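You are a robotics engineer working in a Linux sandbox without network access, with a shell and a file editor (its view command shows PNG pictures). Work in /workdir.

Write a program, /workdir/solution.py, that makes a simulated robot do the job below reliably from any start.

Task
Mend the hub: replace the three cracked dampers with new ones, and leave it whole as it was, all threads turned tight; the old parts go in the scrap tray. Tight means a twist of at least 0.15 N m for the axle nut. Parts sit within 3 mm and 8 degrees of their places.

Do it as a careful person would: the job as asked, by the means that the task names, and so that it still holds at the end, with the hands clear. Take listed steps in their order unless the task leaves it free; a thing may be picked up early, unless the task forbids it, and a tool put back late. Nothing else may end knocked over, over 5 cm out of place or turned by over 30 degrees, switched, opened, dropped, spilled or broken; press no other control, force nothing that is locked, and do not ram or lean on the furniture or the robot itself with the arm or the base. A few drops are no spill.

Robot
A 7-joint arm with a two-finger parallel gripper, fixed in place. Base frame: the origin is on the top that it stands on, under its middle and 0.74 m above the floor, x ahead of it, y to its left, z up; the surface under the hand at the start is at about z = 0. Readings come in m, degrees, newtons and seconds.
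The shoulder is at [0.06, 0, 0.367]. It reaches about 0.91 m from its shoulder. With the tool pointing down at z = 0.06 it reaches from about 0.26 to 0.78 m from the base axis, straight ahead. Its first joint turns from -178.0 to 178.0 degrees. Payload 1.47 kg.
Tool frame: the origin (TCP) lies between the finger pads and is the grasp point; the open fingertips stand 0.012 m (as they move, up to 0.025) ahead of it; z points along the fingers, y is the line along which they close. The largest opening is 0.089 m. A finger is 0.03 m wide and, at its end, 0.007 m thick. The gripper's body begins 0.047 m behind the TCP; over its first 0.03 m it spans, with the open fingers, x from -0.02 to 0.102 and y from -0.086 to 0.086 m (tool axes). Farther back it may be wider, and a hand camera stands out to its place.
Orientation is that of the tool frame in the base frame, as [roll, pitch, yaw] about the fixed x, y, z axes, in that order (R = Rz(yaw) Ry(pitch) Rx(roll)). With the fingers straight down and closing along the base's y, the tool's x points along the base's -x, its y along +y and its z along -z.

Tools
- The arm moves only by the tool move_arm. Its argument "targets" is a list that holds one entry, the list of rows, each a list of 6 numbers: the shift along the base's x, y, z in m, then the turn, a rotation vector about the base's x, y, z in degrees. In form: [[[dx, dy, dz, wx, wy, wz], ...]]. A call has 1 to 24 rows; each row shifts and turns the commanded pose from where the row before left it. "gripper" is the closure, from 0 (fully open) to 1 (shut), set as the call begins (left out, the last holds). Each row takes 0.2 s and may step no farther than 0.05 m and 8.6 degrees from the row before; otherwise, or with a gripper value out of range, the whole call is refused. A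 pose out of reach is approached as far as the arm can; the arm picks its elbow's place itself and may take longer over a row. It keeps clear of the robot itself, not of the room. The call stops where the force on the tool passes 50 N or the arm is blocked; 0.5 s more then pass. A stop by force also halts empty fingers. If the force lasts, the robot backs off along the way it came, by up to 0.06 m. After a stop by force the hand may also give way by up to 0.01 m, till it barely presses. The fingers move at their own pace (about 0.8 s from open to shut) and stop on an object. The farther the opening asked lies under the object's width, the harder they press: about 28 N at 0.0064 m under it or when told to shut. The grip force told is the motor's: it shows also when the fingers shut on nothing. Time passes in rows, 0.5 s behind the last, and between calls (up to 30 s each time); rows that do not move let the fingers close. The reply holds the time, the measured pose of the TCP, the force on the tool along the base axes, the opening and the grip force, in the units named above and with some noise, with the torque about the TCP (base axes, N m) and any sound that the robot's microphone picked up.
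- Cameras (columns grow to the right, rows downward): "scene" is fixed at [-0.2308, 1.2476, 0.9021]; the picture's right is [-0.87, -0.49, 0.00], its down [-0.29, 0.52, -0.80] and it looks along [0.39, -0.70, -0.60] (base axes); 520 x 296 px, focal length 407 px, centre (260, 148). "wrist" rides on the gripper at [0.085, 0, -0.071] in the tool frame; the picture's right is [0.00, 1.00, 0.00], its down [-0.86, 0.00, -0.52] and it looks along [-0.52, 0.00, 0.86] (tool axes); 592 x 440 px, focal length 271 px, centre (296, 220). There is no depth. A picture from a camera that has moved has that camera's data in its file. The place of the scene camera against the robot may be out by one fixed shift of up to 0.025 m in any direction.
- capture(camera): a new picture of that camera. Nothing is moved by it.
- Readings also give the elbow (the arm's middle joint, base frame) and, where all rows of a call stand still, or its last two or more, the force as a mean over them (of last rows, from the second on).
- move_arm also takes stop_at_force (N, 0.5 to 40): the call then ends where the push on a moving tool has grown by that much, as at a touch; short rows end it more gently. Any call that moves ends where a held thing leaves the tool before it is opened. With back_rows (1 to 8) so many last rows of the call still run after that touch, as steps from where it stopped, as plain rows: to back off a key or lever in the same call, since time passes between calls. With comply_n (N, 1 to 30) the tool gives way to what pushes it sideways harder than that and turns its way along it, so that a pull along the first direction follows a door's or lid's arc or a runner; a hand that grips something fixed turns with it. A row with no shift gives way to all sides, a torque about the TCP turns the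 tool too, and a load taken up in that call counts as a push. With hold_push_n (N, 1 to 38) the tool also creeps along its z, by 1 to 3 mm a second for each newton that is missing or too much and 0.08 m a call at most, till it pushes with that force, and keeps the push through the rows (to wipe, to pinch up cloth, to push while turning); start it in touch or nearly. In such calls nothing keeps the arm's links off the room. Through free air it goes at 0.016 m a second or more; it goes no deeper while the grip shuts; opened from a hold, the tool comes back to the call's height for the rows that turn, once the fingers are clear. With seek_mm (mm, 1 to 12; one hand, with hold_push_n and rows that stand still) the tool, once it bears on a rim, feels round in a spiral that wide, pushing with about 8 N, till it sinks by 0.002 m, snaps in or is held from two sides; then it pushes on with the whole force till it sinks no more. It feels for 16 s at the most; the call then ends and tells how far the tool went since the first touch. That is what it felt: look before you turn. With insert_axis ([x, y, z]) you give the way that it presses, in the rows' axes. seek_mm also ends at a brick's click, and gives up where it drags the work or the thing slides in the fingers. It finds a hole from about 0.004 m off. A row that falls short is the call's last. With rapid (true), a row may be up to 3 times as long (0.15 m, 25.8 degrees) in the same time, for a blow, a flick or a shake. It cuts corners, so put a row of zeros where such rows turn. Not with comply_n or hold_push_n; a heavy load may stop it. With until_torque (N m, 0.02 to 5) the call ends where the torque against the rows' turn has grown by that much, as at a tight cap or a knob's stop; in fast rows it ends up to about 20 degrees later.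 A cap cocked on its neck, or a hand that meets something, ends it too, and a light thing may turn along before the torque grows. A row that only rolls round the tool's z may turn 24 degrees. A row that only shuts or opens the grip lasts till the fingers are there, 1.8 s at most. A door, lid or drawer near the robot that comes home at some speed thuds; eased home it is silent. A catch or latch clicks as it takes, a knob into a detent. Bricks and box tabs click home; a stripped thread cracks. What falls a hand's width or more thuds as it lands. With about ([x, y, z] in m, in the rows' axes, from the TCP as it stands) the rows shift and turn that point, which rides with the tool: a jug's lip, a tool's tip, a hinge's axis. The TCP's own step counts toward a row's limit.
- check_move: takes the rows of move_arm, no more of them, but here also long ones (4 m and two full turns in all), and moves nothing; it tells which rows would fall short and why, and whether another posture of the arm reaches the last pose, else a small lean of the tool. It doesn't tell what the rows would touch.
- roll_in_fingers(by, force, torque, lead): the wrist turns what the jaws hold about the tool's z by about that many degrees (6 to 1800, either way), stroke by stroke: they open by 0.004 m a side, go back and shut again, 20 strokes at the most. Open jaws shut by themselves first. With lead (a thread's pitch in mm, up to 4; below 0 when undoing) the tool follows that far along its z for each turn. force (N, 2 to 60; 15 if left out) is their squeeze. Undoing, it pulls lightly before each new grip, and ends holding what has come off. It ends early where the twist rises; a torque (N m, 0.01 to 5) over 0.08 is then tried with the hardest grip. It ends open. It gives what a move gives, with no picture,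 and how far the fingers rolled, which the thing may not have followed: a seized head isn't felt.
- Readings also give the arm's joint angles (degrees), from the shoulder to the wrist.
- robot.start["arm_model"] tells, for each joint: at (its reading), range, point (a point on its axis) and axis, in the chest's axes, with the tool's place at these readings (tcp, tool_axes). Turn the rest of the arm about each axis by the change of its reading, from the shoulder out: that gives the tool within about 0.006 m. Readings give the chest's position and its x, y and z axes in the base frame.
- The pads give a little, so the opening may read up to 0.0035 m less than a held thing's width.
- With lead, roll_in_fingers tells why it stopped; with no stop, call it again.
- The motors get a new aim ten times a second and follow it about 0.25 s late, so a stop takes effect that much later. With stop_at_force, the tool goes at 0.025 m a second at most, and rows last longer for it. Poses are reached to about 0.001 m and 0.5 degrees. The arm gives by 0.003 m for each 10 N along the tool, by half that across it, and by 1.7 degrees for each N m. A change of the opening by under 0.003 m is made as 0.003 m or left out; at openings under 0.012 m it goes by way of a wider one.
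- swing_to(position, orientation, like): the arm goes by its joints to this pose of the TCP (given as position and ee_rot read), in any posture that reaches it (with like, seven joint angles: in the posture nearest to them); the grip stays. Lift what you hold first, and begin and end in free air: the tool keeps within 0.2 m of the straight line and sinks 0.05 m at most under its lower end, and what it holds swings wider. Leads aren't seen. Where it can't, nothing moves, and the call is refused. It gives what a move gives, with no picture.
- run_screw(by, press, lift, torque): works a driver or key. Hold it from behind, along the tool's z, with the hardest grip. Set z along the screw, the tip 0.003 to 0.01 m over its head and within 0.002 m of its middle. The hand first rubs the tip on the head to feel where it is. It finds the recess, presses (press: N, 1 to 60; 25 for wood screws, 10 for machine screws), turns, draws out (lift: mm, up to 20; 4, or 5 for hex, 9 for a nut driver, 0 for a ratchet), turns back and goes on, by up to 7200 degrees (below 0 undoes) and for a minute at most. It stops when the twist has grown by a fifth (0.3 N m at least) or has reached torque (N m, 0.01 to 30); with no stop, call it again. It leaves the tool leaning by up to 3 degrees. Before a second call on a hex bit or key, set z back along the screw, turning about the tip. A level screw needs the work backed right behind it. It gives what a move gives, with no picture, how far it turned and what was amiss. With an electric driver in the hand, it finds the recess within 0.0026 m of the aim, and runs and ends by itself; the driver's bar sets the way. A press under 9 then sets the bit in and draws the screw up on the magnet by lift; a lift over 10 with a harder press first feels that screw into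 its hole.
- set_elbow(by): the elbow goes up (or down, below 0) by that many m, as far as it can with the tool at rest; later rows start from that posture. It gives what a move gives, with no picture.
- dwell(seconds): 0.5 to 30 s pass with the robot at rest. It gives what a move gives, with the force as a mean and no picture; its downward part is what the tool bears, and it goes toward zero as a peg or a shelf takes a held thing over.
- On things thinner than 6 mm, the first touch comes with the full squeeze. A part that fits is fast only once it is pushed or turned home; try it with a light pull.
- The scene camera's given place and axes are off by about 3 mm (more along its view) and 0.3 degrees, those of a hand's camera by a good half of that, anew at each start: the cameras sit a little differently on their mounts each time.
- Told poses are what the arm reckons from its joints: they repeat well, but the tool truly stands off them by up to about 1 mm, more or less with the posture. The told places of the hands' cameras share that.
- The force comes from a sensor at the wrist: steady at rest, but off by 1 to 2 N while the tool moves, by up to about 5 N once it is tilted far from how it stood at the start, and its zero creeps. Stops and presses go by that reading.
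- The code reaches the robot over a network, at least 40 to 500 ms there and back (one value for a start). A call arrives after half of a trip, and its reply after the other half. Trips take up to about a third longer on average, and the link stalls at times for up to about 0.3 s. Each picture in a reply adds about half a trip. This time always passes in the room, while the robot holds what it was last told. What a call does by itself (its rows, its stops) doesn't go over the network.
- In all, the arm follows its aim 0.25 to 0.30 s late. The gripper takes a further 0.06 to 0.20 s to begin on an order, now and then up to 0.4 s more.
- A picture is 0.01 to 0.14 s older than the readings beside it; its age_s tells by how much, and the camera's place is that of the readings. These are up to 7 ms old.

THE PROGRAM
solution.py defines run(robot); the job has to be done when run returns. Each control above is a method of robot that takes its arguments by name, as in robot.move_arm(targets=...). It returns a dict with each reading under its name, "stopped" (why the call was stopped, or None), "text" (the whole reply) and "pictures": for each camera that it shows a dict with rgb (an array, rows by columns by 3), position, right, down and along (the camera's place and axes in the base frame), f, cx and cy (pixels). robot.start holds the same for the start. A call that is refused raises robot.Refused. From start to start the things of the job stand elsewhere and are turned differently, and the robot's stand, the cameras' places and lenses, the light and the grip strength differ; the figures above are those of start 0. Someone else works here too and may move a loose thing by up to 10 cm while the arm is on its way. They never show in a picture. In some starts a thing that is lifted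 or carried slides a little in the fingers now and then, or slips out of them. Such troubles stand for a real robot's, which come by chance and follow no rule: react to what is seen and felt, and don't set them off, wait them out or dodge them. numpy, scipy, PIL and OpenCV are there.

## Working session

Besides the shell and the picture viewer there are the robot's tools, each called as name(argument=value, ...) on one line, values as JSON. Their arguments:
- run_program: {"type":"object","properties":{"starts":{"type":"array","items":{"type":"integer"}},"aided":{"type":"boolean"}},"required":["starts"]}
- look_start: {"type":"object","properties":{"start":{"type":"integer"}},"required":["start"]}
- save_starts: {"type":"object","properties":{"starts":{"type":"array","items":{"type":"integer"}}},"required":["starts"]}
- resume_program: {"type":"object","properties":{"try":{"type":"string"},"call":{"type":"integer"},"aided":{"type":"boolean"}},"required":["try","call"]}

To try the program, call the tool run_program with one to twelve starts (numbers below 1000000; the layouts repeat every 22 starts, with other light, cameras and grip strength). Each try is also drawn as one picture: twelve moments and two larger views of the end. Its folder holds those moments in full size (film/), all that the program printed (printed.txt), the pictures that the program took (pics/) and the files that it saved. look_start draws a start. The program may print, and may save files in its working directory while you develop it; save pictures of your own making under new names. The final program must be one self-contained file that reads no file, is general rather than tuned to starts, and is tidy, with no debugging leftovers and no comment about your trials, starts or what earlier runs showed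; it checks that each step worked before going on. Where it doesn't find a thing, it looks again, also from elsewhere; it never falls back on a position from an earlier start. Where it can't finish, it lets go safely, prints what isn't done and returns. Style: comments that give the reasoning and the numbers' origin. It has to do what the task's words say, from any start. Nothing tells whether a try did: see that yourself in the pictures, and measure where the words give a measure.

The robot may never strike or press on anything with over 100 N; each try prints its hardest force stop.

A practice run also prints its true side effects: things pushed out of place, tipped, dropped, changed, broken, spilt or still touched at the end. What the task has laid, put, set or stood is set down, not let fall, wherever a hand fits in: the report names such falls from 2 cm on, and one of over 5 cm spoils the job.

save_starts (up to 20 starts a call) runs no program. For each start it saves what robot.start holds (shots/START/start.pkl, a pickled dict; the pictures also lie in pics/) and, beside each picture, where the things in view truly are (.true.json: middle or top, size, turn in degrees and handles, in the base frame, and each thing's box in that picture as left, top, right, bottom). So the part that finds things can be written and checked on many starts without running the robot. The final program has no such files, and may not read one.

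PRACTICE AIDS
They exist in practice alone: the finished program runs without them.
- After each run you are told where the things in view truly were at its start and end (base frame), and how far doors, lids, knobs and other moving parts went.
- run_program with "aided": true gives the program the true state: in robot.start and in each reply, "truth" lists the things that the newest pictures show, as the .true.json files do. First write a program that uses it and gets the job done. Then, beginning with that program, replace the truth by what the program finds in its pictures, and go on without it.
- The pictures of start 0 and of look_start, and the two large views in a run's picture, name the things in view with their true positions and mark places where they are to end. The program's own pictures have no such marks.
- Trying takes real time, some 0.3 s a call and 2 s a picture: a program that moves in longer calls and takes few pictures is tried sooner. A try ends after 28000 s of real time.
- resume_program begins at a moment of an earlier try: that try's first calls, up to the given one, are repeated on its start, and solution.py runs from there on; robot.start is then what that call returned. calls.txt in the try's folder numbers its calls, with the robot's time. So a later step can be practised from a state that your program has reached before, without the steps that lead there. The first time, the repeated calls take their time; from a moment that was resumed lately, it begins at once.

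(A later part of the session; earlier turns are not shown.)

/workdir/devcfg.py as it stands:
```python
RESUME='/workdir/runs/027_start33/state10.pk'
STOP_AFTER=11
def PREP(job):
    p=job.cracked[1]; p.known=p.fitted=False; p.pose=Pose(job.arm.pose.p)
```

```bash
cd /workdir && cat src/40_room.py; cat dev.py; cat tmp/lg.sh; cat tmp/lib.py; grep -c . tmp/nograsp.txt; grep -E "PUSH|NONE" tmp/nograsp.txt | head -20
```

```text
# ---------------------------------------------------------------------------------------------
# The room, as far as the arm has to keep clear of it.

SHOULDER = np.array([0.06, 0.0, 0.0])
# The robot's own plate, which overhangs the bench, its column, and the mast behind it.
STAND_BLOCKS = [block((-0.145, -0.125, 0), (0.145, 0.23, 0.102)), block((-0.02, -0.08, 0), (0.14, 0.08, 0.42), 0.08),
                block((-0.14, 0.15, 0), (-0.08, 0.21, 1.2), 0.03)]
HUB_BLOCKS = [post(0.08, 0, 0.008), post(0.066, 0, 0.05), post(0.058, 0, 0.06), post(0.006, 0, AXLE_TOP)]
BOARD_BLOCKS = [block((-0.112, -0.112, 0), (0.112, 0.112, BOARD_TOP))]
# The tray's walls are taken 0.01 thick, as they slope and its place is known to about 0.001.
TRAY_BLOCKS = ([block((-0.1, -0.08, 0), (0.1, 0.08, TRAY_FLOOR))]
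               + [block((x - 0.005, -0.081, 0), (x + 0.005, 0.081, TRAY_RIM)) for x in (-0.096, 0.096)]
               + [block((-0.101, y - 0.005, 0), (0.101, y + 0.005, TRAY_RIM)) for y in (-0.076, 0.076)])
LEAFLET_BLOCKS = [block((-0.22, -0.008, 0), (0.22, 0.04, 0.315), R=turn([1, 0, 0], -30)),
                  block((-0.22, 0.12, 0), (0.22, 0.21, 0.265))]
CLOTH_TOP = 0.055


def azimuth(point):
    return heading_of(point - SHOULDER)


def span(points, point):
    """The level distance."""
    return np.linalg.norm((np.asarray(points) - point)[..., :2], axis=-1)


class Thing:
    """Something that takes up room. While it is not `known`, its pose only says where to look first."""

    def __init__(self, blocks, pose, known=True):
        self.blocks, self.pose, self.known = blocks, pose, known

    def gaps(self, points):
        """The distance from each point to it, below 0 inside."""
        local, gaps = self.pose.inverse() @ points, np.inf
        for frame, half, rounding in self.blocks:
            x, y, z = (np.abs((local - frame.p) @ frame.R) - half + [rounding, rounding, 0]).T
            across = np.hypot(np.maximum(x, 0), np.maximum(y, 0)) + np.minimum(np.maximum(x, y), 0) - rounding
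            gaps = np.minimum(gaps, np.hypot(np.maximum(across, 0), np.maximum(z, 0)) + np.minimum(np.maximum(across, z), 0))
        return gaps


class Part(Thing):
    """A thing that is handled. `fitted` tells that it sits in the hub or on its axle."""

    def __init__(self, kind):
        super().__init__(kind.blocks, Pose(), known=False)
        self.kind, self.fitted = kind, False
        self.doubted = None  # where it last could not be made out from close by

    @property
    def middle(self):
        return self.pose @ self.kind.middle


class Room:
    """The things found so far, and maps of the bench in square cells."""

    CELL, CORNER = 0.005, -0.95

    def __init__(self):
        self.stand, self.leaflet = Thing(STAND_BLOCKS, Pose()), Thing(LEAFLET_BLOCKS, Pose(), False)
        self.things = [self.stand, self.leaflet]
        lines = np.arange(self.CORNER, 1.0, self.CELL)
        self.cells = np.dstack([*np.meshgrid(lines, lines), np.zeros((len(lines),) * 2)])
        self.bare = np.zeros(self.cells.shape[:2], bool)
        self.to_cloth = self.to_edge = np.ones(self.bare.shape)

    def add(self, thing):
        self.things.append(thing)
        return thing

    def parts(self):
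        """The parts whose places are known."""
        return [thing for thing in self.things if thing.known and isinstance(thing, Part)]

    def lookup(self, grid, points):
        index = np.clip(np.round((points[..., :2] - self.CORNER) / self.CELL).astype(int), 0, len(grid) - 1)
        return grid[index[..., 1], index[..., 0]]

    def depth_in(self, mask):
        """How far each cell lies inside the mask."""
        return cv2.distanceTransform(mask.astype(np.uint8), cv2.DIST_L2, 5) * self.CELL

    def map_bench(self, views):
        """A cell is bare if any view shows blue there, and under the yellow cloth if all that see it agree."""
        def count(masks, height):
            return sum(v.sample(m.astype(np.float32), v.project(self.cells + height * UP)) > 0.5 for v, m in zip(views, masks))

        blue = (count([colour_mask(v, 'blue') for v in views], 0) > 0) | self.bare
        blue = cv2.morphologyEx(blue.astype(np.uint8), cv2.MORPH_CLOSE, np.ones((3, 3)))
        _, labels, stats, _ = cv2.connectedComponentsWithStats(blue)
        if len(stats) > 1:
            hull = cv2.convexHull(cv2.findNonZero((labels == 1 + stats[1:, 4].argmax()).astype(np.uint8)))
            self.to_edge = self.depth_in(cv2.fillConvexPoly(np.zeros_like(blue), hull, 1))
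            self.bare = (blue > 0) & (self.to_edge > 0)
        yellow, seen = count([colour_mask(v, 'gold') for v in views], 0.015), count([v.usable for v in views], 0.015)
        # Patches under 0.03 m across are the nut and the bolts.
        cloth = cv2.morphologyEx(((yellow > 0) & (yellow >= seen)).astype(np.uint8), cv2.MORPH_OPEN, np.ones((6, 6)))
        self.to_cloth = self.depth_in(cloth == 0)

    def gaps(self, points, without=None):
        """The distance from each point to the nearest thing on the bench."""
        return np.min([thing.gaps(points) for thing in self.things if thing.known and thing is not without], axis=0)

    def solid(self, points):
        """Which of the points are in the bench or in a thing that is big enough to bear a part."""
        big = [t for t in self.things if t.known and (not isinstance(t, Part) or t.kind is SPROCKET)]
        return np.min([points[:, 2]] + [thing.gaps(points) for thing in big], axis=0) < 1e-6

    def clearance(self, spheres, without=None, floor=0.0, cloth=True):
        """The least gap between these spheres (x, y, z, radius) and anything else."""
        points = spheres[:, :3]
        gaps = np.minimum(self.gaps(points, without), points[:, 2] - floor)
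        if cloth:
            gaps = np.minimum(gaps, np.maximum(self.lookup(self.to_cloth, points), points[:, 2] - CLOTH_TOP))
        return (gaps - spheres[:, 3]).min()

    def meets_wall(self, spheres):
        """Whether any sphere stands out over the bench's edge behind the leaflet, where the wall is."""
        behind = (self.leaflet.pose.inverse() @ spheres[:, :3])[:, 1] > 0.1
        return (behind & (self.lookup(self.to_edge, spheres) <= spheres[:, 3])).any()

    def floor(self, place):
        """The height of what a part at this place would lie on."""
        heights = np.arange(0, 0.1, 0.0005)
        return heights[self.solid(np.array([(place[0], place[1], z) for z in heights]))].max()

    def sighted(self, eye, place, height):
        """Where a part seen toward `place` has its middle, `height` over what bears it; None off the bench."""
        ray = (place - eye) / (eye[2] - place[2])
        points = eye + ray * np.append(np.arange(0, eye[2], 0.002), eye[2])[:, None]
        hit = points[self.solid(points).argmax()]
        aloft = hit[2] > 0.03 and min(thing.gaps(hit[None])[0] for thing in (self.stand, self.leaflet)) < 0.015
        return hit - ray * height if self.lookup(self.to_edge, hit) > 0 and not aloft else None

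    def free_places(self, radius, near, shunned):
        """Bare places in easy reach for a part of this radius, each with a cost, best first.

        Best is close to `near`, with room for the hand, and well off the `shunned` points and the bench's edge.
        """
        places = self.cells[::3, ::3].reshape(-1, 3)
        places = places[(np.abs(span(places, SHOULDER) - 0.48) < 0.17) & self.lookup(self.bare, places)]
        gaps = [self.gaps(places + z * UP) for z in (0.003, 0.025)] + [self.lookup(self.depth_in(self.bare), places)]
        room = np.min(gaps, axis=0) - radius
        costs = (span(places, near) + 4 * np.maximum(0.045 - room, 0)
                 + 3 * np.maximum(0.11 - self.lookup(self.to_edge, places), 0)
                 + sum(2 * np.maximum(0.145 + radius - span(places, point), 0) for point in shunned))
        return [(costs[i], places[i]) for i in np.argsort(costs) if room[i] > 0.012]


# ===================================== development harness =====================================
import pickle, os, sys, traceback
EXTRA = PREP = None
DROPS = None       # {kind name: chance per carry}
RESUME = None      # path of a state file
STOP_AFTER = None  # index of the last step
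exec(open('/workdir/devcfg.py').read()) if os.path.exists('/workdir/devcfg.py') else None
LOG = open('log.txt', 'w', buffering=1)
D = dict(n=0, t=0, depth=0, truth=[], pics=0, job=None, notes=[])
def log(*a): print('%6.1f %4d' % (D['t'], D['n']), '  ' * D['depth'], *a, file=LOG)
def fp(p): return '(%.1f %.1f %.1f | y%.1f t%.1f)' % (*(p.p * 1000), p.yaw, p.tilt)
def fg(p): return '(%.2f %.2f %.2f | %s)' % (*(p.p * 1000), rotation_vector(p.R @ np.diag([1., -1, -1]) @ turn(UP, -round(heading_of((p.R @ np.diag([1., -1, -1]))[:, 0]) / 15) * 15)).round(1))
NAMES = {'spacer': 'spacer collar', 'sprocket': 'rear sprocket'}
def truth_of(kind, pose):
    mid = pose @ kind.middle
    c = [t for t in D['truth'] if t['name'] == NAMES.get(kind.name, kind.name) and 'centre' in t]
    if not c: return ''
    t = min(c, key=lambda t: np.linalg.norm(t['centre'] - mid))
    return 'TRUTH d=%s yaw %s tilt %s' % (((mid - t['centre']) * 1000).round(1), t['yaw'], t['tilt'])
RNG = np.random.default_rng()
def dropping(robot, name, kw):
    job = D['job']
    if not (DROPS and job and job.held and job.arm.width and name in ('swing_to', 'move_arm') and 'gripper' not in kw): return None
    if D.get('carried') is not job.held:
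        D['carried'] = job.held
        D['countdown'] = RNG.choice([0, 1, 2, 2, 2, 2, 3, 4, 5]) if RNG.random() < DROPS.get(job.held.kind.name, 0) else -1
    D['countdown'] -= 1
    if D['countdown'] != -1 or (name == 'move_arm' and job.held.kind is SPROCKET and job.held.kind.bottom(job.arm.pose @ job.grip) < 0.02): return None
    u = RNG.uniform(0.1, 1); D['carried'] = None
    if name == 'swing_to':
        pose = job.arm.chain.forward(job.arm.joints + u * (np.array(kw['like']) - job.arm.joints))[0]
        robot.swing_to(position=pose.p.tolist(), orientation=Rotation.from_matrix(pose.R).as_euler('xyz', degrees=True).tolist(), like=(job.arm.joints + u * (np.array(kw['like']) - job.arm.joints)).tolist())
        d = np.array(kw['position']) - pose.p; d = d / max(np.linalg.norm(d), 0.08) * 0.02
        rows = [[*d[:2].round(4).tolist(), 0, 0, 0, 0]] * 3
    else:
        rows = kw['targets'][0]
        robot.move_arm(**{**kw, 'targets': [rows[:max(1, int(u * len(rows)))]]}); rows = [[0] * 6]
    r0 = robot.move_arm(targets=[rows], gripper=max(0, 1 - (job.arm.opening + 0.004) / FULL_OPENING))
    r = robot.move_arm(targets=[[[0] * 6]], gripper=1.0); D['n'] += 2; r['stopped'] = 'injected'
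    D['notes'].append('DROP %s z%.0f r%.0f' % (job.held.kind.name, 1000 * job.held.kind.bottom(Pose(r0['position'], job.arm.pose.R) @ job.grip), 1000 * span(r0['position'], job.hub.pose.p))); log('!!!!', D['notes'][-1])
    return r
class Spy:
    def __init__(s, robot): s._r = robot; s.start = robot.start; s.Refused = robot.Refused
    def __getattr__(s, name):
        f = getattr(s._r, name)
        def call(**kw):
            try: r = dropping(s._r, name, kw) or f(**kw)
            except s._r.Refused as e:
                log('REFUSED', name, e, kw); D['notes'].append('#%d REF' % D['n']); raise
            D['n'] += 1
            if 'truth' in r: D['truth'] = r['truth']
            if name == 'capture':
                job = D['job']; D['pics'] += 1
                pic = dict(r['pictures']['wrist']); pic.pop('rgb')
                pickle.dump(dict(pic=pic, truth=r.get('truth'), opening=job.arm.opening, n=D['n'], mount=job.mount and (job.mount.p, job.mount.R),
                                 held=job.held and job.held.kind.name, grip=job.held and (job.grip.p, job.grip.R)), open('v%04d.pkl' % D['n'], 'wb'))
                log('capture')
            else:
                D['t'] = r['t']
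                extra = [l for l in r['text'].split('\n') if not l.startswith(('t:', 'position', 'ee_rot', 'force', 'mean force', 'moment', 'grip_w', 'finger_f', 'joint angles', 'elbow', 'chest', 'joints allow', 'stops so far'))]
                arg = {k: round(v, 2) for k, v in kw.items() if k not in ('targets', 'position', 'orientation', 'like')}
                if 'targets' in kw:
                    rows = np.array(kw['targets'][0]); arg['d'] = '%dx %s %s' % (len(rows), (rows.sum(0)[:3] * 1000).round(1), rows.sum(0)[3:].round(1))
                if 'like' in kw: arg['dq'] = int(np.abs(np.array(kw['like']) - r['joint angles']).max()); arg['q'] = np.round(r['joint angles']).astype(int).tolist()
                D['line'] = ('.', name, ' '.join('%s=%s' % x for x in arg.items()), '->', (np.array(r['position']) * 1000).round(1), 'F', r.get('mean force', r['force']), 'Mz', r['moment'][2], 'w', r['grip_width'], 'ff', r['finger_force'], ' '.join(extra).replace('the force on the tool changed by as much', 'TOUCH')[:150])
            return r
        return call
_note = Arm.note
def note(self, reply, aim):
    try: _note(self, reply, aim)
    finally:
        line = D.pop('line', None)
        if line: log(*line[:5], 'e', ((self.pose.p - self.aim.p) * 1000).round(1), *line[5:])
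Arm.note = note
def traced(cls, name, after=None):
    f = getattr(cls, name)
    def g(self, *a, **k):
        log(name, *[x.kind.name for x in a if isinstance(x, Part)], *[np.round(x, 3) for x in a if isinstance(x, (np.ndarray, float, int))])
        D['depth'] += 1
        try:
            r = f(self, *a, **k)
            if after: log('=', after(self, r, *a))
            return r
        except Mishap as e:
            if not getattr(e, 'logged', 0):
                log('MISHAP', e); e.logged = 1; D['notes'].append('%.0fs #%d %s: %s' % (D['t'], D['n'], name, e))
            raise
        finally: D['depth'] -= 1
    setattr(cls, name, g)
_best_fit, _fit = best_fit, fit
def best_fit(shape, poses, views, *a, **k):
    r = _best_fit(shape, poses, views, *a, **k); (r[1] > 0.25 or 'blur' not in k) and log('  best_fit', fp(r[0]), 'rating %.2f' % r[1]); return r
def _wrap_finder(f):
    def g(*a):
        r = f(*a); log(f.__name__, fp(r[0]), 'score %.2f' % r[1]); return r
    return g
find_tray, find_board, find_leaflet = map(_wrap_finder, (find_tray, find_board, find_leaflet))
_part = lambda s, r, part, *a: '%s %s %s' % (r if r is not None else '', fp(part.pose), truth_of(part.kind, part.pose))
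for _n in ('confirm', 'examine'): traced(Worker, _n, _part)
traced(HubJob, 'is_fitted', _part)
traced(Worker, 'measure_grip', lambda s, r, v: '%s rate %.2f %s' % (fg(s.grip), rate(s.held.kind.held_shape, v.tool @ s.grip, [v]), truth_of(s.held.kind, v.tool @ s.grip)))
traced(Worker, 'choose_grasp', lambda s, r, *a: '%s w %.3f' % (fp(r[0]), r[1]))
traced(HubJob, 'measure_hub', lambda s, r: '%s mount %s %s' % (fp(s.hub.pose), (s.mount.p * 1000).round(1), rotation_vector(s.mount.R).round(2)))
traced(HubJob, 'seat', lambda s, r, goal, *a: 'above goal %.1f' % ((s.held_bottom() - goal.p[2]) * 1000))
traced(Worker, 'held_bottom', lambda s, r: '%.1f' % (r * 1000))
traced(Worker, 'let_go', lambda s, r: D.update(carried=None) or '')
for _n in ('push_out', 'find', 'pinch', 'lift', 'set_down', 'recover'): traced(Worker, _n)
for _n in ('survey', 'find_pockets', 'put_aside', 'scrap', 'fit_part', 'screw_on', 'check_scrap', 'locate_tray', 'locate_part', 'unscrew', 'take_for_seating'): traced(HubJob, _n)
for _n in ('nut_holds', 'tighten', 'can_seat'): traced(HubJob, _n, lambda s, r, *a: r)
def _things(job): return [(t.pose.p, t.pose.R, t.known, getattr(t, 'fitted', None)) for t in job.room.things]
def save_state(job, i):
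    st = dict(v2=1, i=i, n=D['n'], things=_things(job), mount=job.mount and (job.mount.p, job.mount.R), lowest=job.lowest, bare=np.packbits(job.room.bare),
              to_cloth=job.room.to_cloth.astype('f2'), to_edge=job.room.to_edge.astype('f2'), start={k: v for k, v in D['start'].items() if k != 'pictures'},
              aim=(job.arm.aim.p, job.arm.aim.R), homes=[(h.p, h.R) for h in job.homes.values()], reply={k: v for k, v in job.arm.reply.items() if k != 'pictures'})
    import gzip; pickle.dump(st, gzip.open('state%02d.pk' % i, 'wb'))
def load_state(job, st):
    if 'v2' not in st: st['things'].insert(1, st['things'].pop(4))
    for t, (p, R, known, fitted) in zip(job.room.things, st['things']):
        t.pose, t.known = Pose(p, R), known
        if fitted is not None: t.fitted = fitted
    job.mount = st['mount'] and Pose(*st['mount']); job.lowest = st['lowest']; room = job.room
    room.bare = np.unpackbits(st['bare'])[:room.bare.size].reshape(room.bare.shape) > 0
    room.to_cloth, room.to_edge = st['to_cloth'].astype(float), st['to_edge'].astype(float)
    for k, h in zip(list(job.homes), st['homes']): job.homes[k] = Pose(*h)
    job.arm.note(st['reply'], Pose(*st['aim']))
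def run(robot):
    spy = Spy(robot); first = 0
    if RESUME:
        import gzip; st = pickle.load(gzip.open(RESUME)); spy.start = st['start']; D['n'] = st['n']; first = st['i']
    D['start'] = spy.start
    job = D['job'] = HubJob(spy)
    if RESUME:
        load_state(job, st)
        if 'joint angles' in robot.start: job.arm.note(robot.start, None)
        if PREP: PREP(job)
    steps = job.steps()
    try:
        if EXTRA: EXTRA(job); return
        for i, (name, step) in enumerate(steps):
            if i < first: continue
            if STOP_AFTER is not None and i > STOP_AFTER: break
            save_state(job, i); log('#### STEP', i, name)
            trouble = job.persist(step)
            if trouble:
                print('STOPPED at step', i, name, ':', trouble); job.persist(job.recover); break
        else: print('MENDED')
        save_state(job, 99)
        job.persist(job.stand_back)
    except Exception:
        log(traceback.format_exc()); print(traceback.format_exc()[-900:])
    print('; '.join(n for n in D['notes'] if not (DROPS and 'slipped' in n))[:700])
#!/bin/bash
# lg.sh run from to : compact log between call numbers
awk -v a=$2 -v b=$3 '$2>=a && $2<=b' /workdir/runs/$1/log.txt | grep -v " travel$" | grep -v "capture$" | sed -E 's/^ *[0-9.]+ +//; s/  +/ /g; s/ e \[[^]]*\]//; s/ Mz [-0-9.]+//; s/move_arm //; s/ \[0. 0. 0.\]//g; s/stop_at_force/saf/' | cut -c1-${4:-170}
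import os; os.environ['OMP_NUM_THREADS']='1'
import glob,pickle,gzip,sys
for _f in sorted(glob.glob('/workdir/src/*.py')): exec(compile(open(_f).read(),_f,'exec'))
np.set_printoptions(suppress=True,linewidth=200)
def draw(view,items,scale=3,crop=None):
    im=cv2.resize(view.rgb[:,:,::-1],None,fx=scale,fy=scale,interpolation=cv2.INTER_CUBIC)
    al=[]
    for shape,pose in items:
        idx,o=shape.edges_seen(pose.inverse()@view.camera.p)
        px=(view.project(pose@shape.points[idx])+0.5)*scale-0.5; al.append(px)
        for p,k in zip(px,o): cv2.circle(im,tuple(np.round(np.clip(p,-9999,9999)*16).astype(int).tolist()),14,(0,255,0) if k else (255,0,255),-1,cv2.LINE_AA,4)
    if crop:
        c=np.vstack(al).mean(0).astype(int); h=crop//2
        im=cv2.copyMakeBorder(im,h,h,h,h,0); c=np.clip(c,0,np.array(im.shape[1::-1])-crop); im=im[c[1]:c[1]+crop,c[0]:c[0]+crop]
    return im
def tile(ims,cols,out='/workdir/tmp/a.png'):
    ims=list(ims)
    while len(ims)%cols: ims.append(ims[0]*0)
    cv2.imwrite(out,np.vstack([np.hstack(ims[i:i+cols]) for i in range(0,len(ims),cols)]))
def RUN(r): return glob.glob('/workdir/runs/%s*'%r)[0] if not r.startswith('/') else r
def LV(run,n,blank=True):
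    run=RUN(run); d=pickle.load(open('%s/v%04d.pkl'%(run,n),'rb'))
    vs=sorted(glob.glob(run+'/v*.pkl')); fs=sorted(glob.glob(run+'/pics/*_wrist.png'),key=lambda f:int(os.path.basename(f).split('_')[0]))
    f=fs[len(fs)-len(vs)+vs.index('%s/v%04d.pkl'%(run,n))]
    d['pic']['rgb']=cv2.imread(f)[:,:,::-1]
    v=View(d['pic'],Pose(*d['mount']) if d['mount'] else Pose()); v.d=d
    if blank: blank_out_hand(v,d['opening'],3 if d['mount'] else 8)
    return v
class Fake:
    class Refused(Exception): pass
    def __init__(s,start): s.start=start
def JOB(run,i):
    st=pickle.load(gzip.open('%s/state%02d.pk'%(RUN(run),i))); job=HubJob(Fake(st['start']))
    if 'v2' not in st: st['things'].insert(1, st['things'].pop(4))
    for t,(p,R,known,fitted) in zip(job.room.things,st['things']):
        t.pose,t.known=Pose(p,R),known
        if fitted is not None: t.fitted=fitted
    job.mount=st['mount'] and Pose(*st['mount']); job.lowest=st['lowest']; room=job.room
    room.bare=np.unpackbits(st['bare'])[:room.bare.size].reshape(room.bare.shape)>0
    room.to_cloth,room.to_edge=st['to_cloth'].astype(float),st['to_edge'].astype(float)
    for k,h in zip(list(job.homes),st['homes']): job.homes[k]=Pose(*h)
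    job.arm.note(st['reply'],Pose(*st['aim'])); return job
76
_start24 cracked damper r 0.099 z 0.018 tilt 90 gap 0.005 PUSH 6s
_start40 cracked damper r 0.215 z 0.014 tilt 90 gap 0.001 PUSH 10s
```

```bash
cd /workdir && grep -nE "MISHAP|push_out|choose_grasp|= .*w 0|find_tray|set_down|examine|TOUCH" runs/031_start33/log.txt | sed -E 's/ +/ /g' | cut -c1-190 | head -90
```

```text
6: 392.7 184 find_tray (209.0 143.6 0.0 | y87.6 t0.0) score 1.66
11: 394.7 186 examine cracked damper [0.227 0.258 0.012]
19: 401.9 190 choose_grasp cracked damper 0
20: 401.9 190 push_out cracked damper
24: 427.6 194 . move_arm stop_at_force=4.0 d=15x [ 15.5 0. -58. ] [0. 0. 0.] -> [183.6 270.6 37.7] e [0.2 0.2 0.1] F [-0.2, -0.2, 1.1] Mz 0.02 w 0.0 ff 22.4 stopped in row 15: TOUCH as was a
25: 427.6 194 MISHAP the fingers cannot get at the cracked damper
34: 433.1 199 find_tray (209.0 143.6 0.0 | y86.9 t0.0) score 1.66
39: 435.3 201 examine cracked damper [0.214 0.257 0.012]
47: 442.4 205 choose_grasp cracked damper 0
48: 442.4 205 push_out cracked damper
52: 468.9 209 . move_arm stop_at_force=4.0 d=15x [ 15.5 0. -58. ] [0. 0. 0.] -> [183.9 269.4 37.2] e [-0.6 -1. -0.2] F [0.1, -0.7, 1.4] Mz 0.02 w 0.0 ff 22.8 stopped in row 15: TOUCH as was 
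53: 468.9 209 MISHAP the fingers cannot get at the cracked damper
62: 474.6 214 find_tray (209.0 143.6 0.0 | y86.4 t0.0) score 1.66
69: 480.4 218 examine cracked damper [0.229 0.259 0.012]
77: 489.1 222 choose_grasp cracked damper 0
78: 489.1 222 push_out cracked damper
85: 519.9 228 MISHAP the fingers cannot get at the cracked damper
94: 527.4 233 find_tray (209.0 137.6 0.0 | y87.2 t0.0) score 1.62
99: 529.7 235 examine cracked damper [0.228 0.251 0.012]
107: 536.7 239 choose_grasp cracked damper 0
108: 536.7 239 push_out cracked damper
114: 565.4 244 MISHAP the fingers cannot get at the cracked damper
123: 573.1 249 find_tray (209.0 137.6 0.0 | y86.4 t0.0) score 1.65
128: 575.4 251 examine cracked damper [0.266 0.252 0.012]
136: 582.3 255 choose_grasp cracked damper 0
137: 582.3 255 push_out cracked damper
143: 613.0 260 MISHAP the fingers cannot get at the cracked damper
152: 620.4 265 find_tray (209.0 137.6 0.0 | y88.1 t0.0) score 1.67
157: 622.8 267 examine cracked damper [0.331 0.25 0.012]
165: 629.8 271 choose_grasp cracked damper 0
166: 629.8 271 = (23.9 0.0 35.8 | y-180.0 t170.0) w 0.053
182: 653.1 279 set_down
183: 653.1 279 MISHAP a place is out of reach
188: 655.4 280 set_down
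189: 655.4 280 MISHAP a place is out of reach
194: 656.8 281 set_down
195: 656.8 281 MISHAP a place is out of reach
200: 658.1 282 set_down
201: 658.1 282 MISHAP a place is out of reach
206: 659.5 283 set_down
207: 659.5 283 MISHAP a place is out of reach
210: 660.9 284 set_down
219: 673.5 290 . move_arm stop_at_force=4.0 d=12x [ 0. 0. -24.] [0. 0. 0.] -> [345.8 51.2 36.6] e [-0.5 0.3 0. ] F [-0.1, 0.2, 1.3] Mz 0.04 w 0.0521 ff 27.6 stopped in row 8: TOUCH as was as
```

```bash
cd /workdir && cat src/30_things.py
```

```text
# ---------------------------------------------------------------------------------------------
# The things. Sizes are in m, measured in close pictures. A part's origin is under its middle.

POCKET_RADIUS, POCKET_FLOOR, HUB_TOP, DAMPER_TOP = 0.0367, 0.046, 0.060, 0.070
SPROCKET_SEAT, SPACER_SEAT, NUT_SEAT, AXLE_TOP = 0.056, 0.098, 0.114, 0.131
BOLT_RADIUS, BOLT_TOP = 0.052, 0.0297
BOARD_TOP, TRAY_FLOOR, TRAY_RIM = 0.009, 0.004, 0.035

# A damper is two lobes, bevelled round both faces, and a web that joins them at the back. Its x
# runs out of the mouth of the slot between them, which in the hub is away from the axle.
LOBE = np.array([(-0.0140, -0.0051), (-0.0140, -0.0125), (0.0075, -0.0271), (0.0130, -0.0161), (0.0140, -0.0051)])
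LOBE_FACE = np.array([(-0.0128, -0.0062), (-0.0128, -0.0118), (0.0070, -0.0252), (0.0117, -0.0157), (0.0127, -0.0062)])
WEB = np.array([(-0.0136, -0.005), (-0.0097, -0.005), (-0.0097, 0.005), (-0.0136, 0.005)])
NUT_PRISMS = [(ring(0.0125, 24), 0, 0.002, 'b'), (ring(0.011, 6), 0.002, 0.013, 'ts')]
SPACER_PRISMS = [(ring(0.0108, 28), 0, 0.016, 'tbs'), (ring(0.0071, 24)[::-1], 0, 0.016, 'tb')]
# The sprocket's origin is under its lugs. Plate, holes in it, bolt heads, boss, the bearing's seal.
SPROCKET_PRISMS = ([(ring(0.070), 0.019, 0.0238, ''), (ring(0.046, 48)[::-1], 0.019, 0.024, 'tb')]
                   + [(ring(0.006, 12, 0.062 * level(a)[:2])[::-1], 0.019, 0.024, 'tb') for a in range(30, 360, 60)]
                   + [(ring(0.006, 6, BOLT_RADIUS * level(a)[:2], a), 0.024, BOLT_TOP, 't') for a in range(0, 360, 60)]
                   + [(ring(0.020), 0, 0.041, ''), (ring(0.017), 0.041, 0.042, 't')])
AXLE_PRISM = (ring(0.006, 16), HUB_TOP, AXLE_TOP, '')


def raised(prisms, height):
    return [(outline, z0 + height, z1 + height, edges) for outline, z0, z1, edges in prisms]


# The hub's origin is on the bench under the axle, its x toward a pocket.
CLOSED_HUB = Shape(raised(SPROCKET_PRISMS, SPROCKET_SEAT) + [(ring(0.012), SPACER_SEAT, 0.127, ''), AXLE_PRISM],
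                   spacing=0.002)


def block(low, high, rounding=0.0, R=np.eye(3)):
    """An obstacle: a box between two corners (in the axes R), with its upright edges rounded."""
    return Pose(R @ np.add(low, high) / 2, R), np.subtract(high, low) / 2, rounding


def post(radius, bottom, top, at=(0, 0, 0)):
    return block(np.add(at, (-radius, -radius, bottom)), np.add(at, (radius, radius, top)), radius)


class Kind:
    """What a part looks like, how it can lie and how the jaws can take it.

    shape, fitted_shape, held_shape: what shows of it when it lies loose, in its place, and in the jaws.
    colour, areas: the patches (m^2) that give it away from afar. `sure`: the least rating that it gets close by.
    period: the turn about z after which it is the same; `two_sided` if also when turned over.
    downs: the directions (own frame) that can point down at rest, each with how often the part
        must be set down and taken anew from there till it is upright.
    holds: for each pair of faces or edges that can be pinched, their middle, the closing
        direction, the width, and two vectors from the middle to the sides of the patch touched.
    headings, tips: the grasps that can seat it take the first hold from straight above, with the
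        tool's x at one of these headings and the fingertips this high over the part's bottom.
    """

    def __init__(self, name, shape, fitted_shape, blocks, colour, areas, sure, period, two_sided, downs, holds,
                 headings, tips, held_shape=None):
        self.name, self.shape, self.fitted_shape, self.blocks = name, shape, fitted_shape, blocks
        self.colour, self.areas, self.sure, self.period, self.two_sided = colour, areas, sure, period, two_sided
        self.holds, self.headings, self.tips, self.width = holds, headings, tips, holds[0][2]
        self.held_shape = held_shape or shape
        self.low, self.high = shape.corners.min(0), shape.corners.max(0)
        self.middle = (self.low + self.high) / 2
        # All parts are their own mirror images in y.
        self.rests = [(turn(UP, yaw) @ (unit(down) * [1, y, z]), regrips)
                      for z in ((1, -1) if two_sided else (1,)) for down, regrips in downs
                      for y in (1, -1) for yaw in range(0, 360, period)]

    def bottom(self, pose):
        return (pose @ self.shape.corners)[:, 2].min()

    def turned_over(self, pose):
        return pose @ Pose(2 * self.middle * UP, np.diag([1, -1, -1]))

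    def laid(self, R, place, floor):
        """The pose with these axes that has the middle over `place` and the lowest point on the floor."""
        middle = R @ self.middle
        return Pose([place[0] - middle[0], place[1] - middle[1], floor - self.bottom(Pose(R=R))], R)

    def attitudes(self, place):
        """All ways to stand or lean with the middle at a place, in steps of 15 degrees."""
        return [Pose(place, turn(level(side), tilt) @ turn(UP, yaw)) @ Pose(-self.middle)
                for tilt in range(0, 91 if self.two_sided else 181, 15)
                for side in np.linspace(0, 360, max(1, round(24 * np.sin(np.radians(tilt)))), endpoint=False)
                for yaw in range(0, self.period, 15)]

    def nearest_rest(self, R):
        """Let go with these axes: the turn by which it falls over, and the regrips that it then needs."""
        down, regrips = self.rests[np.argmin(np.round([down @ R[2] for down, _ in self.rests], 6))]
        return swing_between(R @ down, -UP), regrips


def damper_shape(colour, sunk=0.0, squeeze=1.0):
    """What shows of a damper that is `sunk` so deep in a pocket, or squeezed to this share of its width."""
    prisms = [(WEB, sunk, 0.0237, 't' if sunk else 'tb')]
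    for side in (1, -1):
        lobe, face = (outline[::side] * [1, side * squeeze] for outline in (LOBE, LOBE_FACE))
        prisms += [(lobe, sunk or 0.0017, 0.0219, 's'), ((lobe, face), 0.0219, 0.0237, 'lt')]
        prisms += [] if sunk else [((face, lobe), 0, 0.0017, 'bu')]
    return Shape(prisms, colour, matt=True)


def damper_kind(name, colour, sure):
    # It lies flat, on its mouth, on its back or on a flank; the jaws take its tips, mouth and back, or its faces.
    # In a pocket its upper 0.01 stands out, and the fingertips stay 0.0017 over the hub.
    return Kind(name, damper_shape(colour), damper_shape(colour, sunk=HUB_TOP - POCKET_FLOOR),
                [block((-0.014, -0.027, 0), (0.014, 0.027, 0.024), 0.008)],
                colour, areas=(4e-4, 6e-3), sure=sure, period=360, two_sided=True,
                downs=[(-UP, 0), ((1, 0, 0), 1), ((-1, 0, 0), 1), ((-0.557, 0.830, 0), 2)],
                holds=[((0.0075, 0, 0.012), (0, 1, 0), 0.053, (0.012 * UP, 0 * UP)),
                       ((0, 0, 0.012), (1, 0, 0), 0.0275, (0.012 * UP, (0, 0.008, 0))),
                       ((0, 0, 0.012), (0, 0, 1), 0.024, ((0.011, 0, 0), (0, 0.015, 0)))],
                headings=[0], tips=0.0157, held_shape=damper_shape(colour, squeeze=0.97))


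NEW_DAMPER, OLD_DAMPER = damper_kind('new damper', 'black', 0.45), damper_kind('cracked damper', 'brown', 0.33)
NUT = Kind('axle nut', Shape(NUT_PRISMS + [(ring(0.0064, 24)[::-1], 0, 0.013, 'tb')], 'gold'), Shape(NUT_PRISMS, 'gold'),
           [post(0.0125, 0, 0.013)], 'gold', areas=(8e-5, 1.2e-3), sure=0.25, period=60, two_sided=False,
           downs=[(-UP, 0), ((0, 0.99, 0.26), 1), (UP, 2)],
           holds=[((0, 0, 0.0075), level(a), 0.019, (0.0055 * UP, 0.005 * level(a + 90))) for a in (90, 30, 150)]
           + [((0, 0, 0.006), level(a), 0.024, (0.006 * UP, 0 * UP)) for a in (0, 60, 120)]
           + [((0, 0, 0.0065), UP, 0.013, (0.008 * level(0), 0.008 * level(90)))],
           headings=range(0, 360, 60), tips=0.0045)
# Bare steel mirrors what is round it, so the spacer's shapes have no colour.
SPACER = Kind('spacer', Shape(SPACER_PRISMS), Shape(SPACER_PRISMS[:1] + [(ring(0.006, 16), 0.016, 0.033, '')]),
              [post(0.011, 0, 0.016)], 'grey', areas=(8e-5, 1.2e-3), sure=0.3, period=15, two_sided=True,
              downs=[(-UP, 0), ((1, 0, 0), 1)],
              holds=[((0, 0, 0.008), level(a), 0.022, (0.008 * UP, 0 * UP)) for a in range(90, 270, 15)]
              + [((0, 0, 0.008), UP, 0.016, (0.009 * level(0), 0.009 * level(90)))],
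              headings=range(0, 360, 15), tips=0.003)
SPROCKET = Kind('sprocket', *[Shape(SPROCKET_PRISMS, spacing=0.002)] * 2,
                [post(0.075, 0, 0.024), post(0.021, 0, 0.042)]
                + [post(0.006, 0.024, BOLT_TOP, BOLT_RADIUS * level(a)) for a in range(0, 360, 60)],
                'warm', areas=(2e-5, 3e-4), sure=0.45, period=120, two_sided=False, downs=[(-UP, 0)],
                holds=[((0, 0, 0.034), (0, 1, 0), 0.0415, (0.006 * UP, 0 * UP))], headings=range(0, 360, 15), tips=0.028)


# ---------------------------------------------------------------------------------------------
# The hand, as boxes in the tool's frame.

def fingertip(opening):
    """How far the fingertips stand ahead of the TCP: they swing forward on links as they close."""
    return float(np.interp(opening, [0, 0.018, 0.036, 0.053, 0.071, 0.089], [0.0243, 0.025, 0.0242, 0.0223, 0.0183, 0.0122]))


def box_corners(low, high):
    return np.array([(x, y, z) for x in (low[0], high[0]) for y in (low[1], high[1]) for z in (low[2], high[2])])


def finger_boxes(opening):
    """Pad, knuckle and links of both fingers, each as two opposite corners."""
    gap, tip = opening / 2, fingertip(opening)
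    parts = [(0.015, gap, gap + 0.010, tip - 0.030, tip), (0.016, gap + 0.002, gap + 0.022, tip - 0.060, tip - 0.030),
             (0.020, gap - 0.002, max(gap + 0.042, 0.06), -0.085, tip - 0.052)]
    return [((-x, side * y0, z0), (x, side * y1, z1)) for x, y0, y1, z0, z1 in parts for side in (-1, 1)]


def blank_out(view, points, margin):
    """Mark as unusable what a convex thing with these corners covers, and `margin` pixels round it."""
    hull = cv2.convexHull(np.clip(view.project(points), -3000, 3000).round().astype(np.int32))
    cv2.fillConvexPoly(view.usable, hull, 0)
    cv2.polylines(view.usable, [hull], True, 0, 2 * margin + 1)


def blank_out_hand(view, opening, margin):
    for low, high in finger_boxes(opening):
        blank_out(view, view.tool @ box_corners(low, high), margin)
    view.usable[-45:] = 0  # the gripper's body


# ---------------------------------------------------------------------------------------------
# Finding things.

def colour_mask(view, name):
    """The usable pixels of a colour. The bands are wide, as the light and the colour cast vary."""
    hue, sat, val = cv2.split(cv2.cvtColor(view.smoothed / 255, cv2.COLOR_RGB2HSV))
    blue = (hue > 175) & (hue < 220) & (sat > 0.13) & (val > 0.15)
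    # The bench fills much of every picture and gives the level of the light.
    val = val / (np.percentile(val[blue], 60) if blue.sum() > 2000 else 0.58) * 0.58
    masks = {
        'blue': lambda: blue & (val > 0.2),
        'red': lambda: ((hue < 14) | (hue > 345)) & (sat > 0.35) & (val > 0.25),
        'wood': lambda: (hue > 20) & (hue < 46) & (sat > 0.2) & (sat < 0.62) & (val > 0.42),
        'white': lambda: (sat < 0.14) & (val > 0.58),
        'gold': lambda: (hue > 33) & (hue < 70) & (val > 0.12) & (sat > np.interp(hue, [38, 46], [0.58, 0.2])),
        'warm': lambda: view.smoothed[..., :2].min(2) - view.smoothed[..., 2] > 18,
        'black': lambda: (val < 0.25) & ((sat < 0.3) | (val < 0.15)),
        'brown': lambda: (hue > 12) & (hue < 38) & (sat > 0.3) & (val > 0.12) & (val < 0.62),
        'grey': lambda: (sat < 0.16) & (val > 0.25),
    }
    return masks[name]() & (view.usable > 0)


def blobs(view, colour, height, areas):
    """Patches of a colour whose area (m^2, seen face on at this height) is within bounds.

    Gives each one's place at that height and the share of bench, board or tray round it, which
    tells a loose part from a drawing on the leaflet.
    """
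    ground = colour_mask(view, 'blue') | colour_mask(view, 'wood') | colour_mask(view, 'red')
    count, labels, stats, centres = cv2.connectedComponentsWithStats(colour_mask(view, colour).astype(np.uint8))
    found = []
    for i in np.flatnonzero(stats[1:, 4] >= 4) + 1:
        place = view.at_height(centres[i], height)
        ray = place - view.camera.p
        depth = ray @ view.camera.R[:, 2]
        area = stats[i, 4] * (depth / view.f) ** 2 * depth / np.linalg.norm(ray)
        if areas[0] < area < areas[1] and depth < 1.2:
            x, y, w, h = stats[i, :4]
            window = np.s_[max(y - 8, 0):y + h + 8, max(x - 8, 0):x + w + 8]
            patch = (labels[window] == i).astype(np.uint8)
            band = cv2.dilate(patch, np.ones((13, 13))) > cv2.dilate(patch, np.ones((5, 5)))
            found.append((place, ground[window][band].mean()))
    return found


def find_bolt_circle(view, height):
    """Poses of the sprocket (yaw to within 60 degrees) that put its bolts on gold spots, best first."""
    spots = np.array([place for place, _ in blobs(view, SPROCKET.colour, height + BOLT_TOP - 0.001, SPROCKET.areas)])
    found = []
    for a in spots:
        for b in spots:
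            if abs(np.linalg.norm(b - a) - BOLT_RADIUS) < 0.007:
                centre = a + turn(UP, 60) @ (b - a)
                bolts = centre + np.array([turn(UP, k) @ (a - centre) for k in range(0, 360, 60)])
                gaps = np.linalg.norm(bolts[:, None] - spots, axis=2)
                hit = gaps.min(1) < 0.007
                if hit.sum() >= 4:
                    seen = spots[gaps.argmin(1)[hit]]
                    centre = centre + (seen - bolts[hit]).mean(0)
                    yaw = np.degrees(np.angle(np.sum(((seen - centre) @ [1, 1j, 0]) ** 6))) / 6
                    found.append((hit.sum(), Pose.upright([centre[0], centre[1], height], yaw)))
    return [pose for _, pose in sorted(found, key=lambda f: -f[0])]


def rectangle(half_x, half_y, z, n=5):
    """Points round a level rectangle."""
    corners = np.array([(-half_x, -half_y, z), (half_x, -half_y, z), (half_x, half_y, z), (-half_x, half_y, z)])
    return np.vstack([np.linspace(a, b, n, endpoint=False) for a, b in zip(corners, np.roll(corners, -1, 0))])


def locate(views, colour, inside, outside, period, near, within):
    """Find a big thing of one colour by trying all places and yaws, coarsely at first.

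    `inside` are points on it (own frame), `outside` points on the bench just beside it.
    Gives the pose and a score, which is near 2 where all the points are seen and agree.
    """
    maps = []
    for view in views:
        own, bench = (colour_mask(view, name).astype(np.float32) for name in (colour, 'blue'))
        maps.append(cv2.GaussianBlur(np.dstack([own - bench, bench - own, view.usable.astype(np.float32)]), (0, 0), 1.5))

    def scores(places, yaw):
        total = 0
        for k, points in enumerate((inside, outside)):
            points = places[:, None] + points @ turn(UP, yaw).T
            seen = sum(view.sample(image, view.project(points)) for view, image in zip(views, maps))
            total = total + (seen[..., k] / np.maximum(seen[..., 2], 1)).mean(1)
        return total

    def best(places, yaws):
        table = np.array([scores(places, yaw) for yaw in yaws])
        i, j = np.unravel_index(table.argmax(), table.shape)
        return table[i, j], places[j], yaws[i]

    starts = sorted((best(square(near, within, 0.025), [yaw]) for yaw in np.arange(0, period, 10)), key=lambda s: -s[0])
    results = []
    for score, place, yaw in starts[:4]:
        for step in (0.012, 0.006, 0.003, 0.0015):
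            score, place, yaw = best(square(place, 3 * step, step), yaw + np.arange(-2, 3) * step * 300)
        results.append((score, place, yaw))
    score, place, yaw = max(results, key=lambda s: s[0])
    return Pose.upright(place, yaw), score


def find_tray(views, near, within):
    return locate(views, 'red', np.vstack([rectangle(0.094, 0.074, TRAY_RIM), rectangle(0.05, 0.04, TRAY_FLOOR, 2)]),
                  rectangle(0.108, 0.088, TRAY_RIM), 180, near, within)


def find_board(views, near, within):
    return locate(views, 'wood', np.vstack([rectangle(0.104, 0.104, BOARD_TOP), rectangle(0.05, 0.05, BOARD_TOP, 2)]),
                  rectangle(0.117, 0.117, BOARD_TOP), 90, near, within)


# The leaflet is a sheet 0.42 wide and 0.305 long that leans back by 30 degrees. Its origin is
# the middle of its lower edge, with y pointing back.
LEAFLET_SLOPE = np.array([0, 0.5, 0.866])


def find_leaflet(views, near, within):
    def on_sheet(across, up):
        return [np.array([x, 0, 0]) + s * LEAFLET_SLOPE for x in across for s in up]

    inside = on_sheet(np.linspace(-0.2, 0.2, 9), [0.008, 0.295]) + on_sheet([-0.203, 0.203], np.linspace(0.03, 0.25, 6))
    outside = [(x, -0.008, 0) for x in np.linspace(-0.2, 0.2, 9)] + on_sheet([-0.222, 0.222], [0.0, 0.02, 0.04])
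    return locate(views, 'white', np.array(inside), np.array(outside), 360, near, within)


def silhouette(view, shape, pose):
    mask = np.zeros(view.usable.shape, np.uint8)
    for solid in shape.solids:
        low, high = (np.round(view.project(pose @ rim) * 16).astype(np.int32) for rim in solid)
        for face in [high, *np.stack([low, np.roll(low, -1, 0), np.roll(high, -1, 0), high], 1)]:
            cv2.fillPoly(mask, [face], 1, shift=4)
    return mask


def overlap(shape, pose, views):
    """How well the part's colour fills its silhouette and stays within it, 0 to 1."""
    shares = []
    for view in views:
        body = silhouette(view, shape, pose) & view.usable
        colour = colour_mask(view, shape.colour)
        if body.any():
            core, wide = (op(body, np.ones((3, 3))) > 0 for op in (cv2.erode, cv2.dilate))
            spill = colour & ~wide & (cv2.dilate(body, np.ones((15, 15))) > 0)
            shares.append((colour & core).sum() / (core.sum() + spill.sum() + 1))
    return float(np.mean(shares)) if shares else 0.0


def rate(shape, pose, views):
    """How sure it is that the shape lies so, 0 to 1."""
    return match(shape, pose, views) * (np.sqrt(overlap(shape, pose, views)) if shape.colour else 1)


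def edge_maps(view, blur):
    """For twelve directions in the picture, how much of an edge across each lies within `blur` pixels."""
    dx, dy = (cv2.Sobel(view.smoothed, cv2.CV_32F, *order) / 8 for order in ((1, 0), (0, 1)))
    gain = view.usable / (20 + np.linalg.norm(view.smoothed, axis=2))
    for angle in np.arange(12) * np.pi / 12:
        along, across = (np.linalg.norm(dx * np.cos(a) + dy * np.sin(a), axis=2) * gain for a in (angle, angle + np.pi / 2))
        contrast = np.maximum(along - 1.5 * across, 0)
        sharp = contrast ** 2 / (contrast ** 2 + 0.05 ** 2)
        yield cv2.GaussianBlur(cv2.dilate(sharp, np.ones((2 * blur,) * 2)), (0, 0), blur)


def best_fit(shape, poses, views, within, slack, axes=np.eye(3), rise=0.0, blur=1):
    """The best fit, and its rating, from any of these poses shifted by up to `within` aside and `rise` up or down.

    Each pose is first shifted to where its edges lie best on like edges in the views; the best 20 are then fitted.
    """
    middle = np.mean([pose @ shape.corners.mean(0) for pose in poses], axis=0)
    shifts = np.vstack([square(z * UP, within, 0.001 * blur) for z in ticks(rise, 0.001 * blur)])
    scorers = []
    for view in views:
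        offsets = np.round(view.project(middle + shifts) - view.project(middle)).astype(int)
        reach = min(np.abs(offsets).max(), 150)
        scorers.append((view, [np.pad(edges, reach) for edges in edge_maps(view, blur)], 2 * reach + 1,
                        np.clip(offsets, -reach, reach).T + reach))
    ranked = []
    for pose in poses:
        scores = 0
        for view, maps, size, (columns, rows) in scorers:
            points, normals, outline = (column[::blur] for column in view.edge_points(shape, pose))
            bins = np.round(np.arctan2(normals[:, 1], normals[:, 0]) * 12 / np.pi).astype(int) % 12
            weights, total = (1 + 2 * outline).tolist(), np.zeros((size, size), np.float32)
            for (u, v), k, weight in zip(view.project(pose @ points).round().astype(int).tolist(), bins, weights):
                total += weight * maps[k][v:v + size, u:u + size]
            scores = scores + total[rows, columns] / (sum(weights) + 20 / blur)
        ranked.append((scores.max(), pose.shifted(shifts[scores.argmax()])))
    fitted = [fit(shape, pose, views, slack, axes=axes)[0] for _, pose in sorted(ranked, key=lambda r: -r[0])[:20]]
    return max(((pose, rate(shape, pose, views)) for pose in fitted), key=lambda r: r[1])
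```

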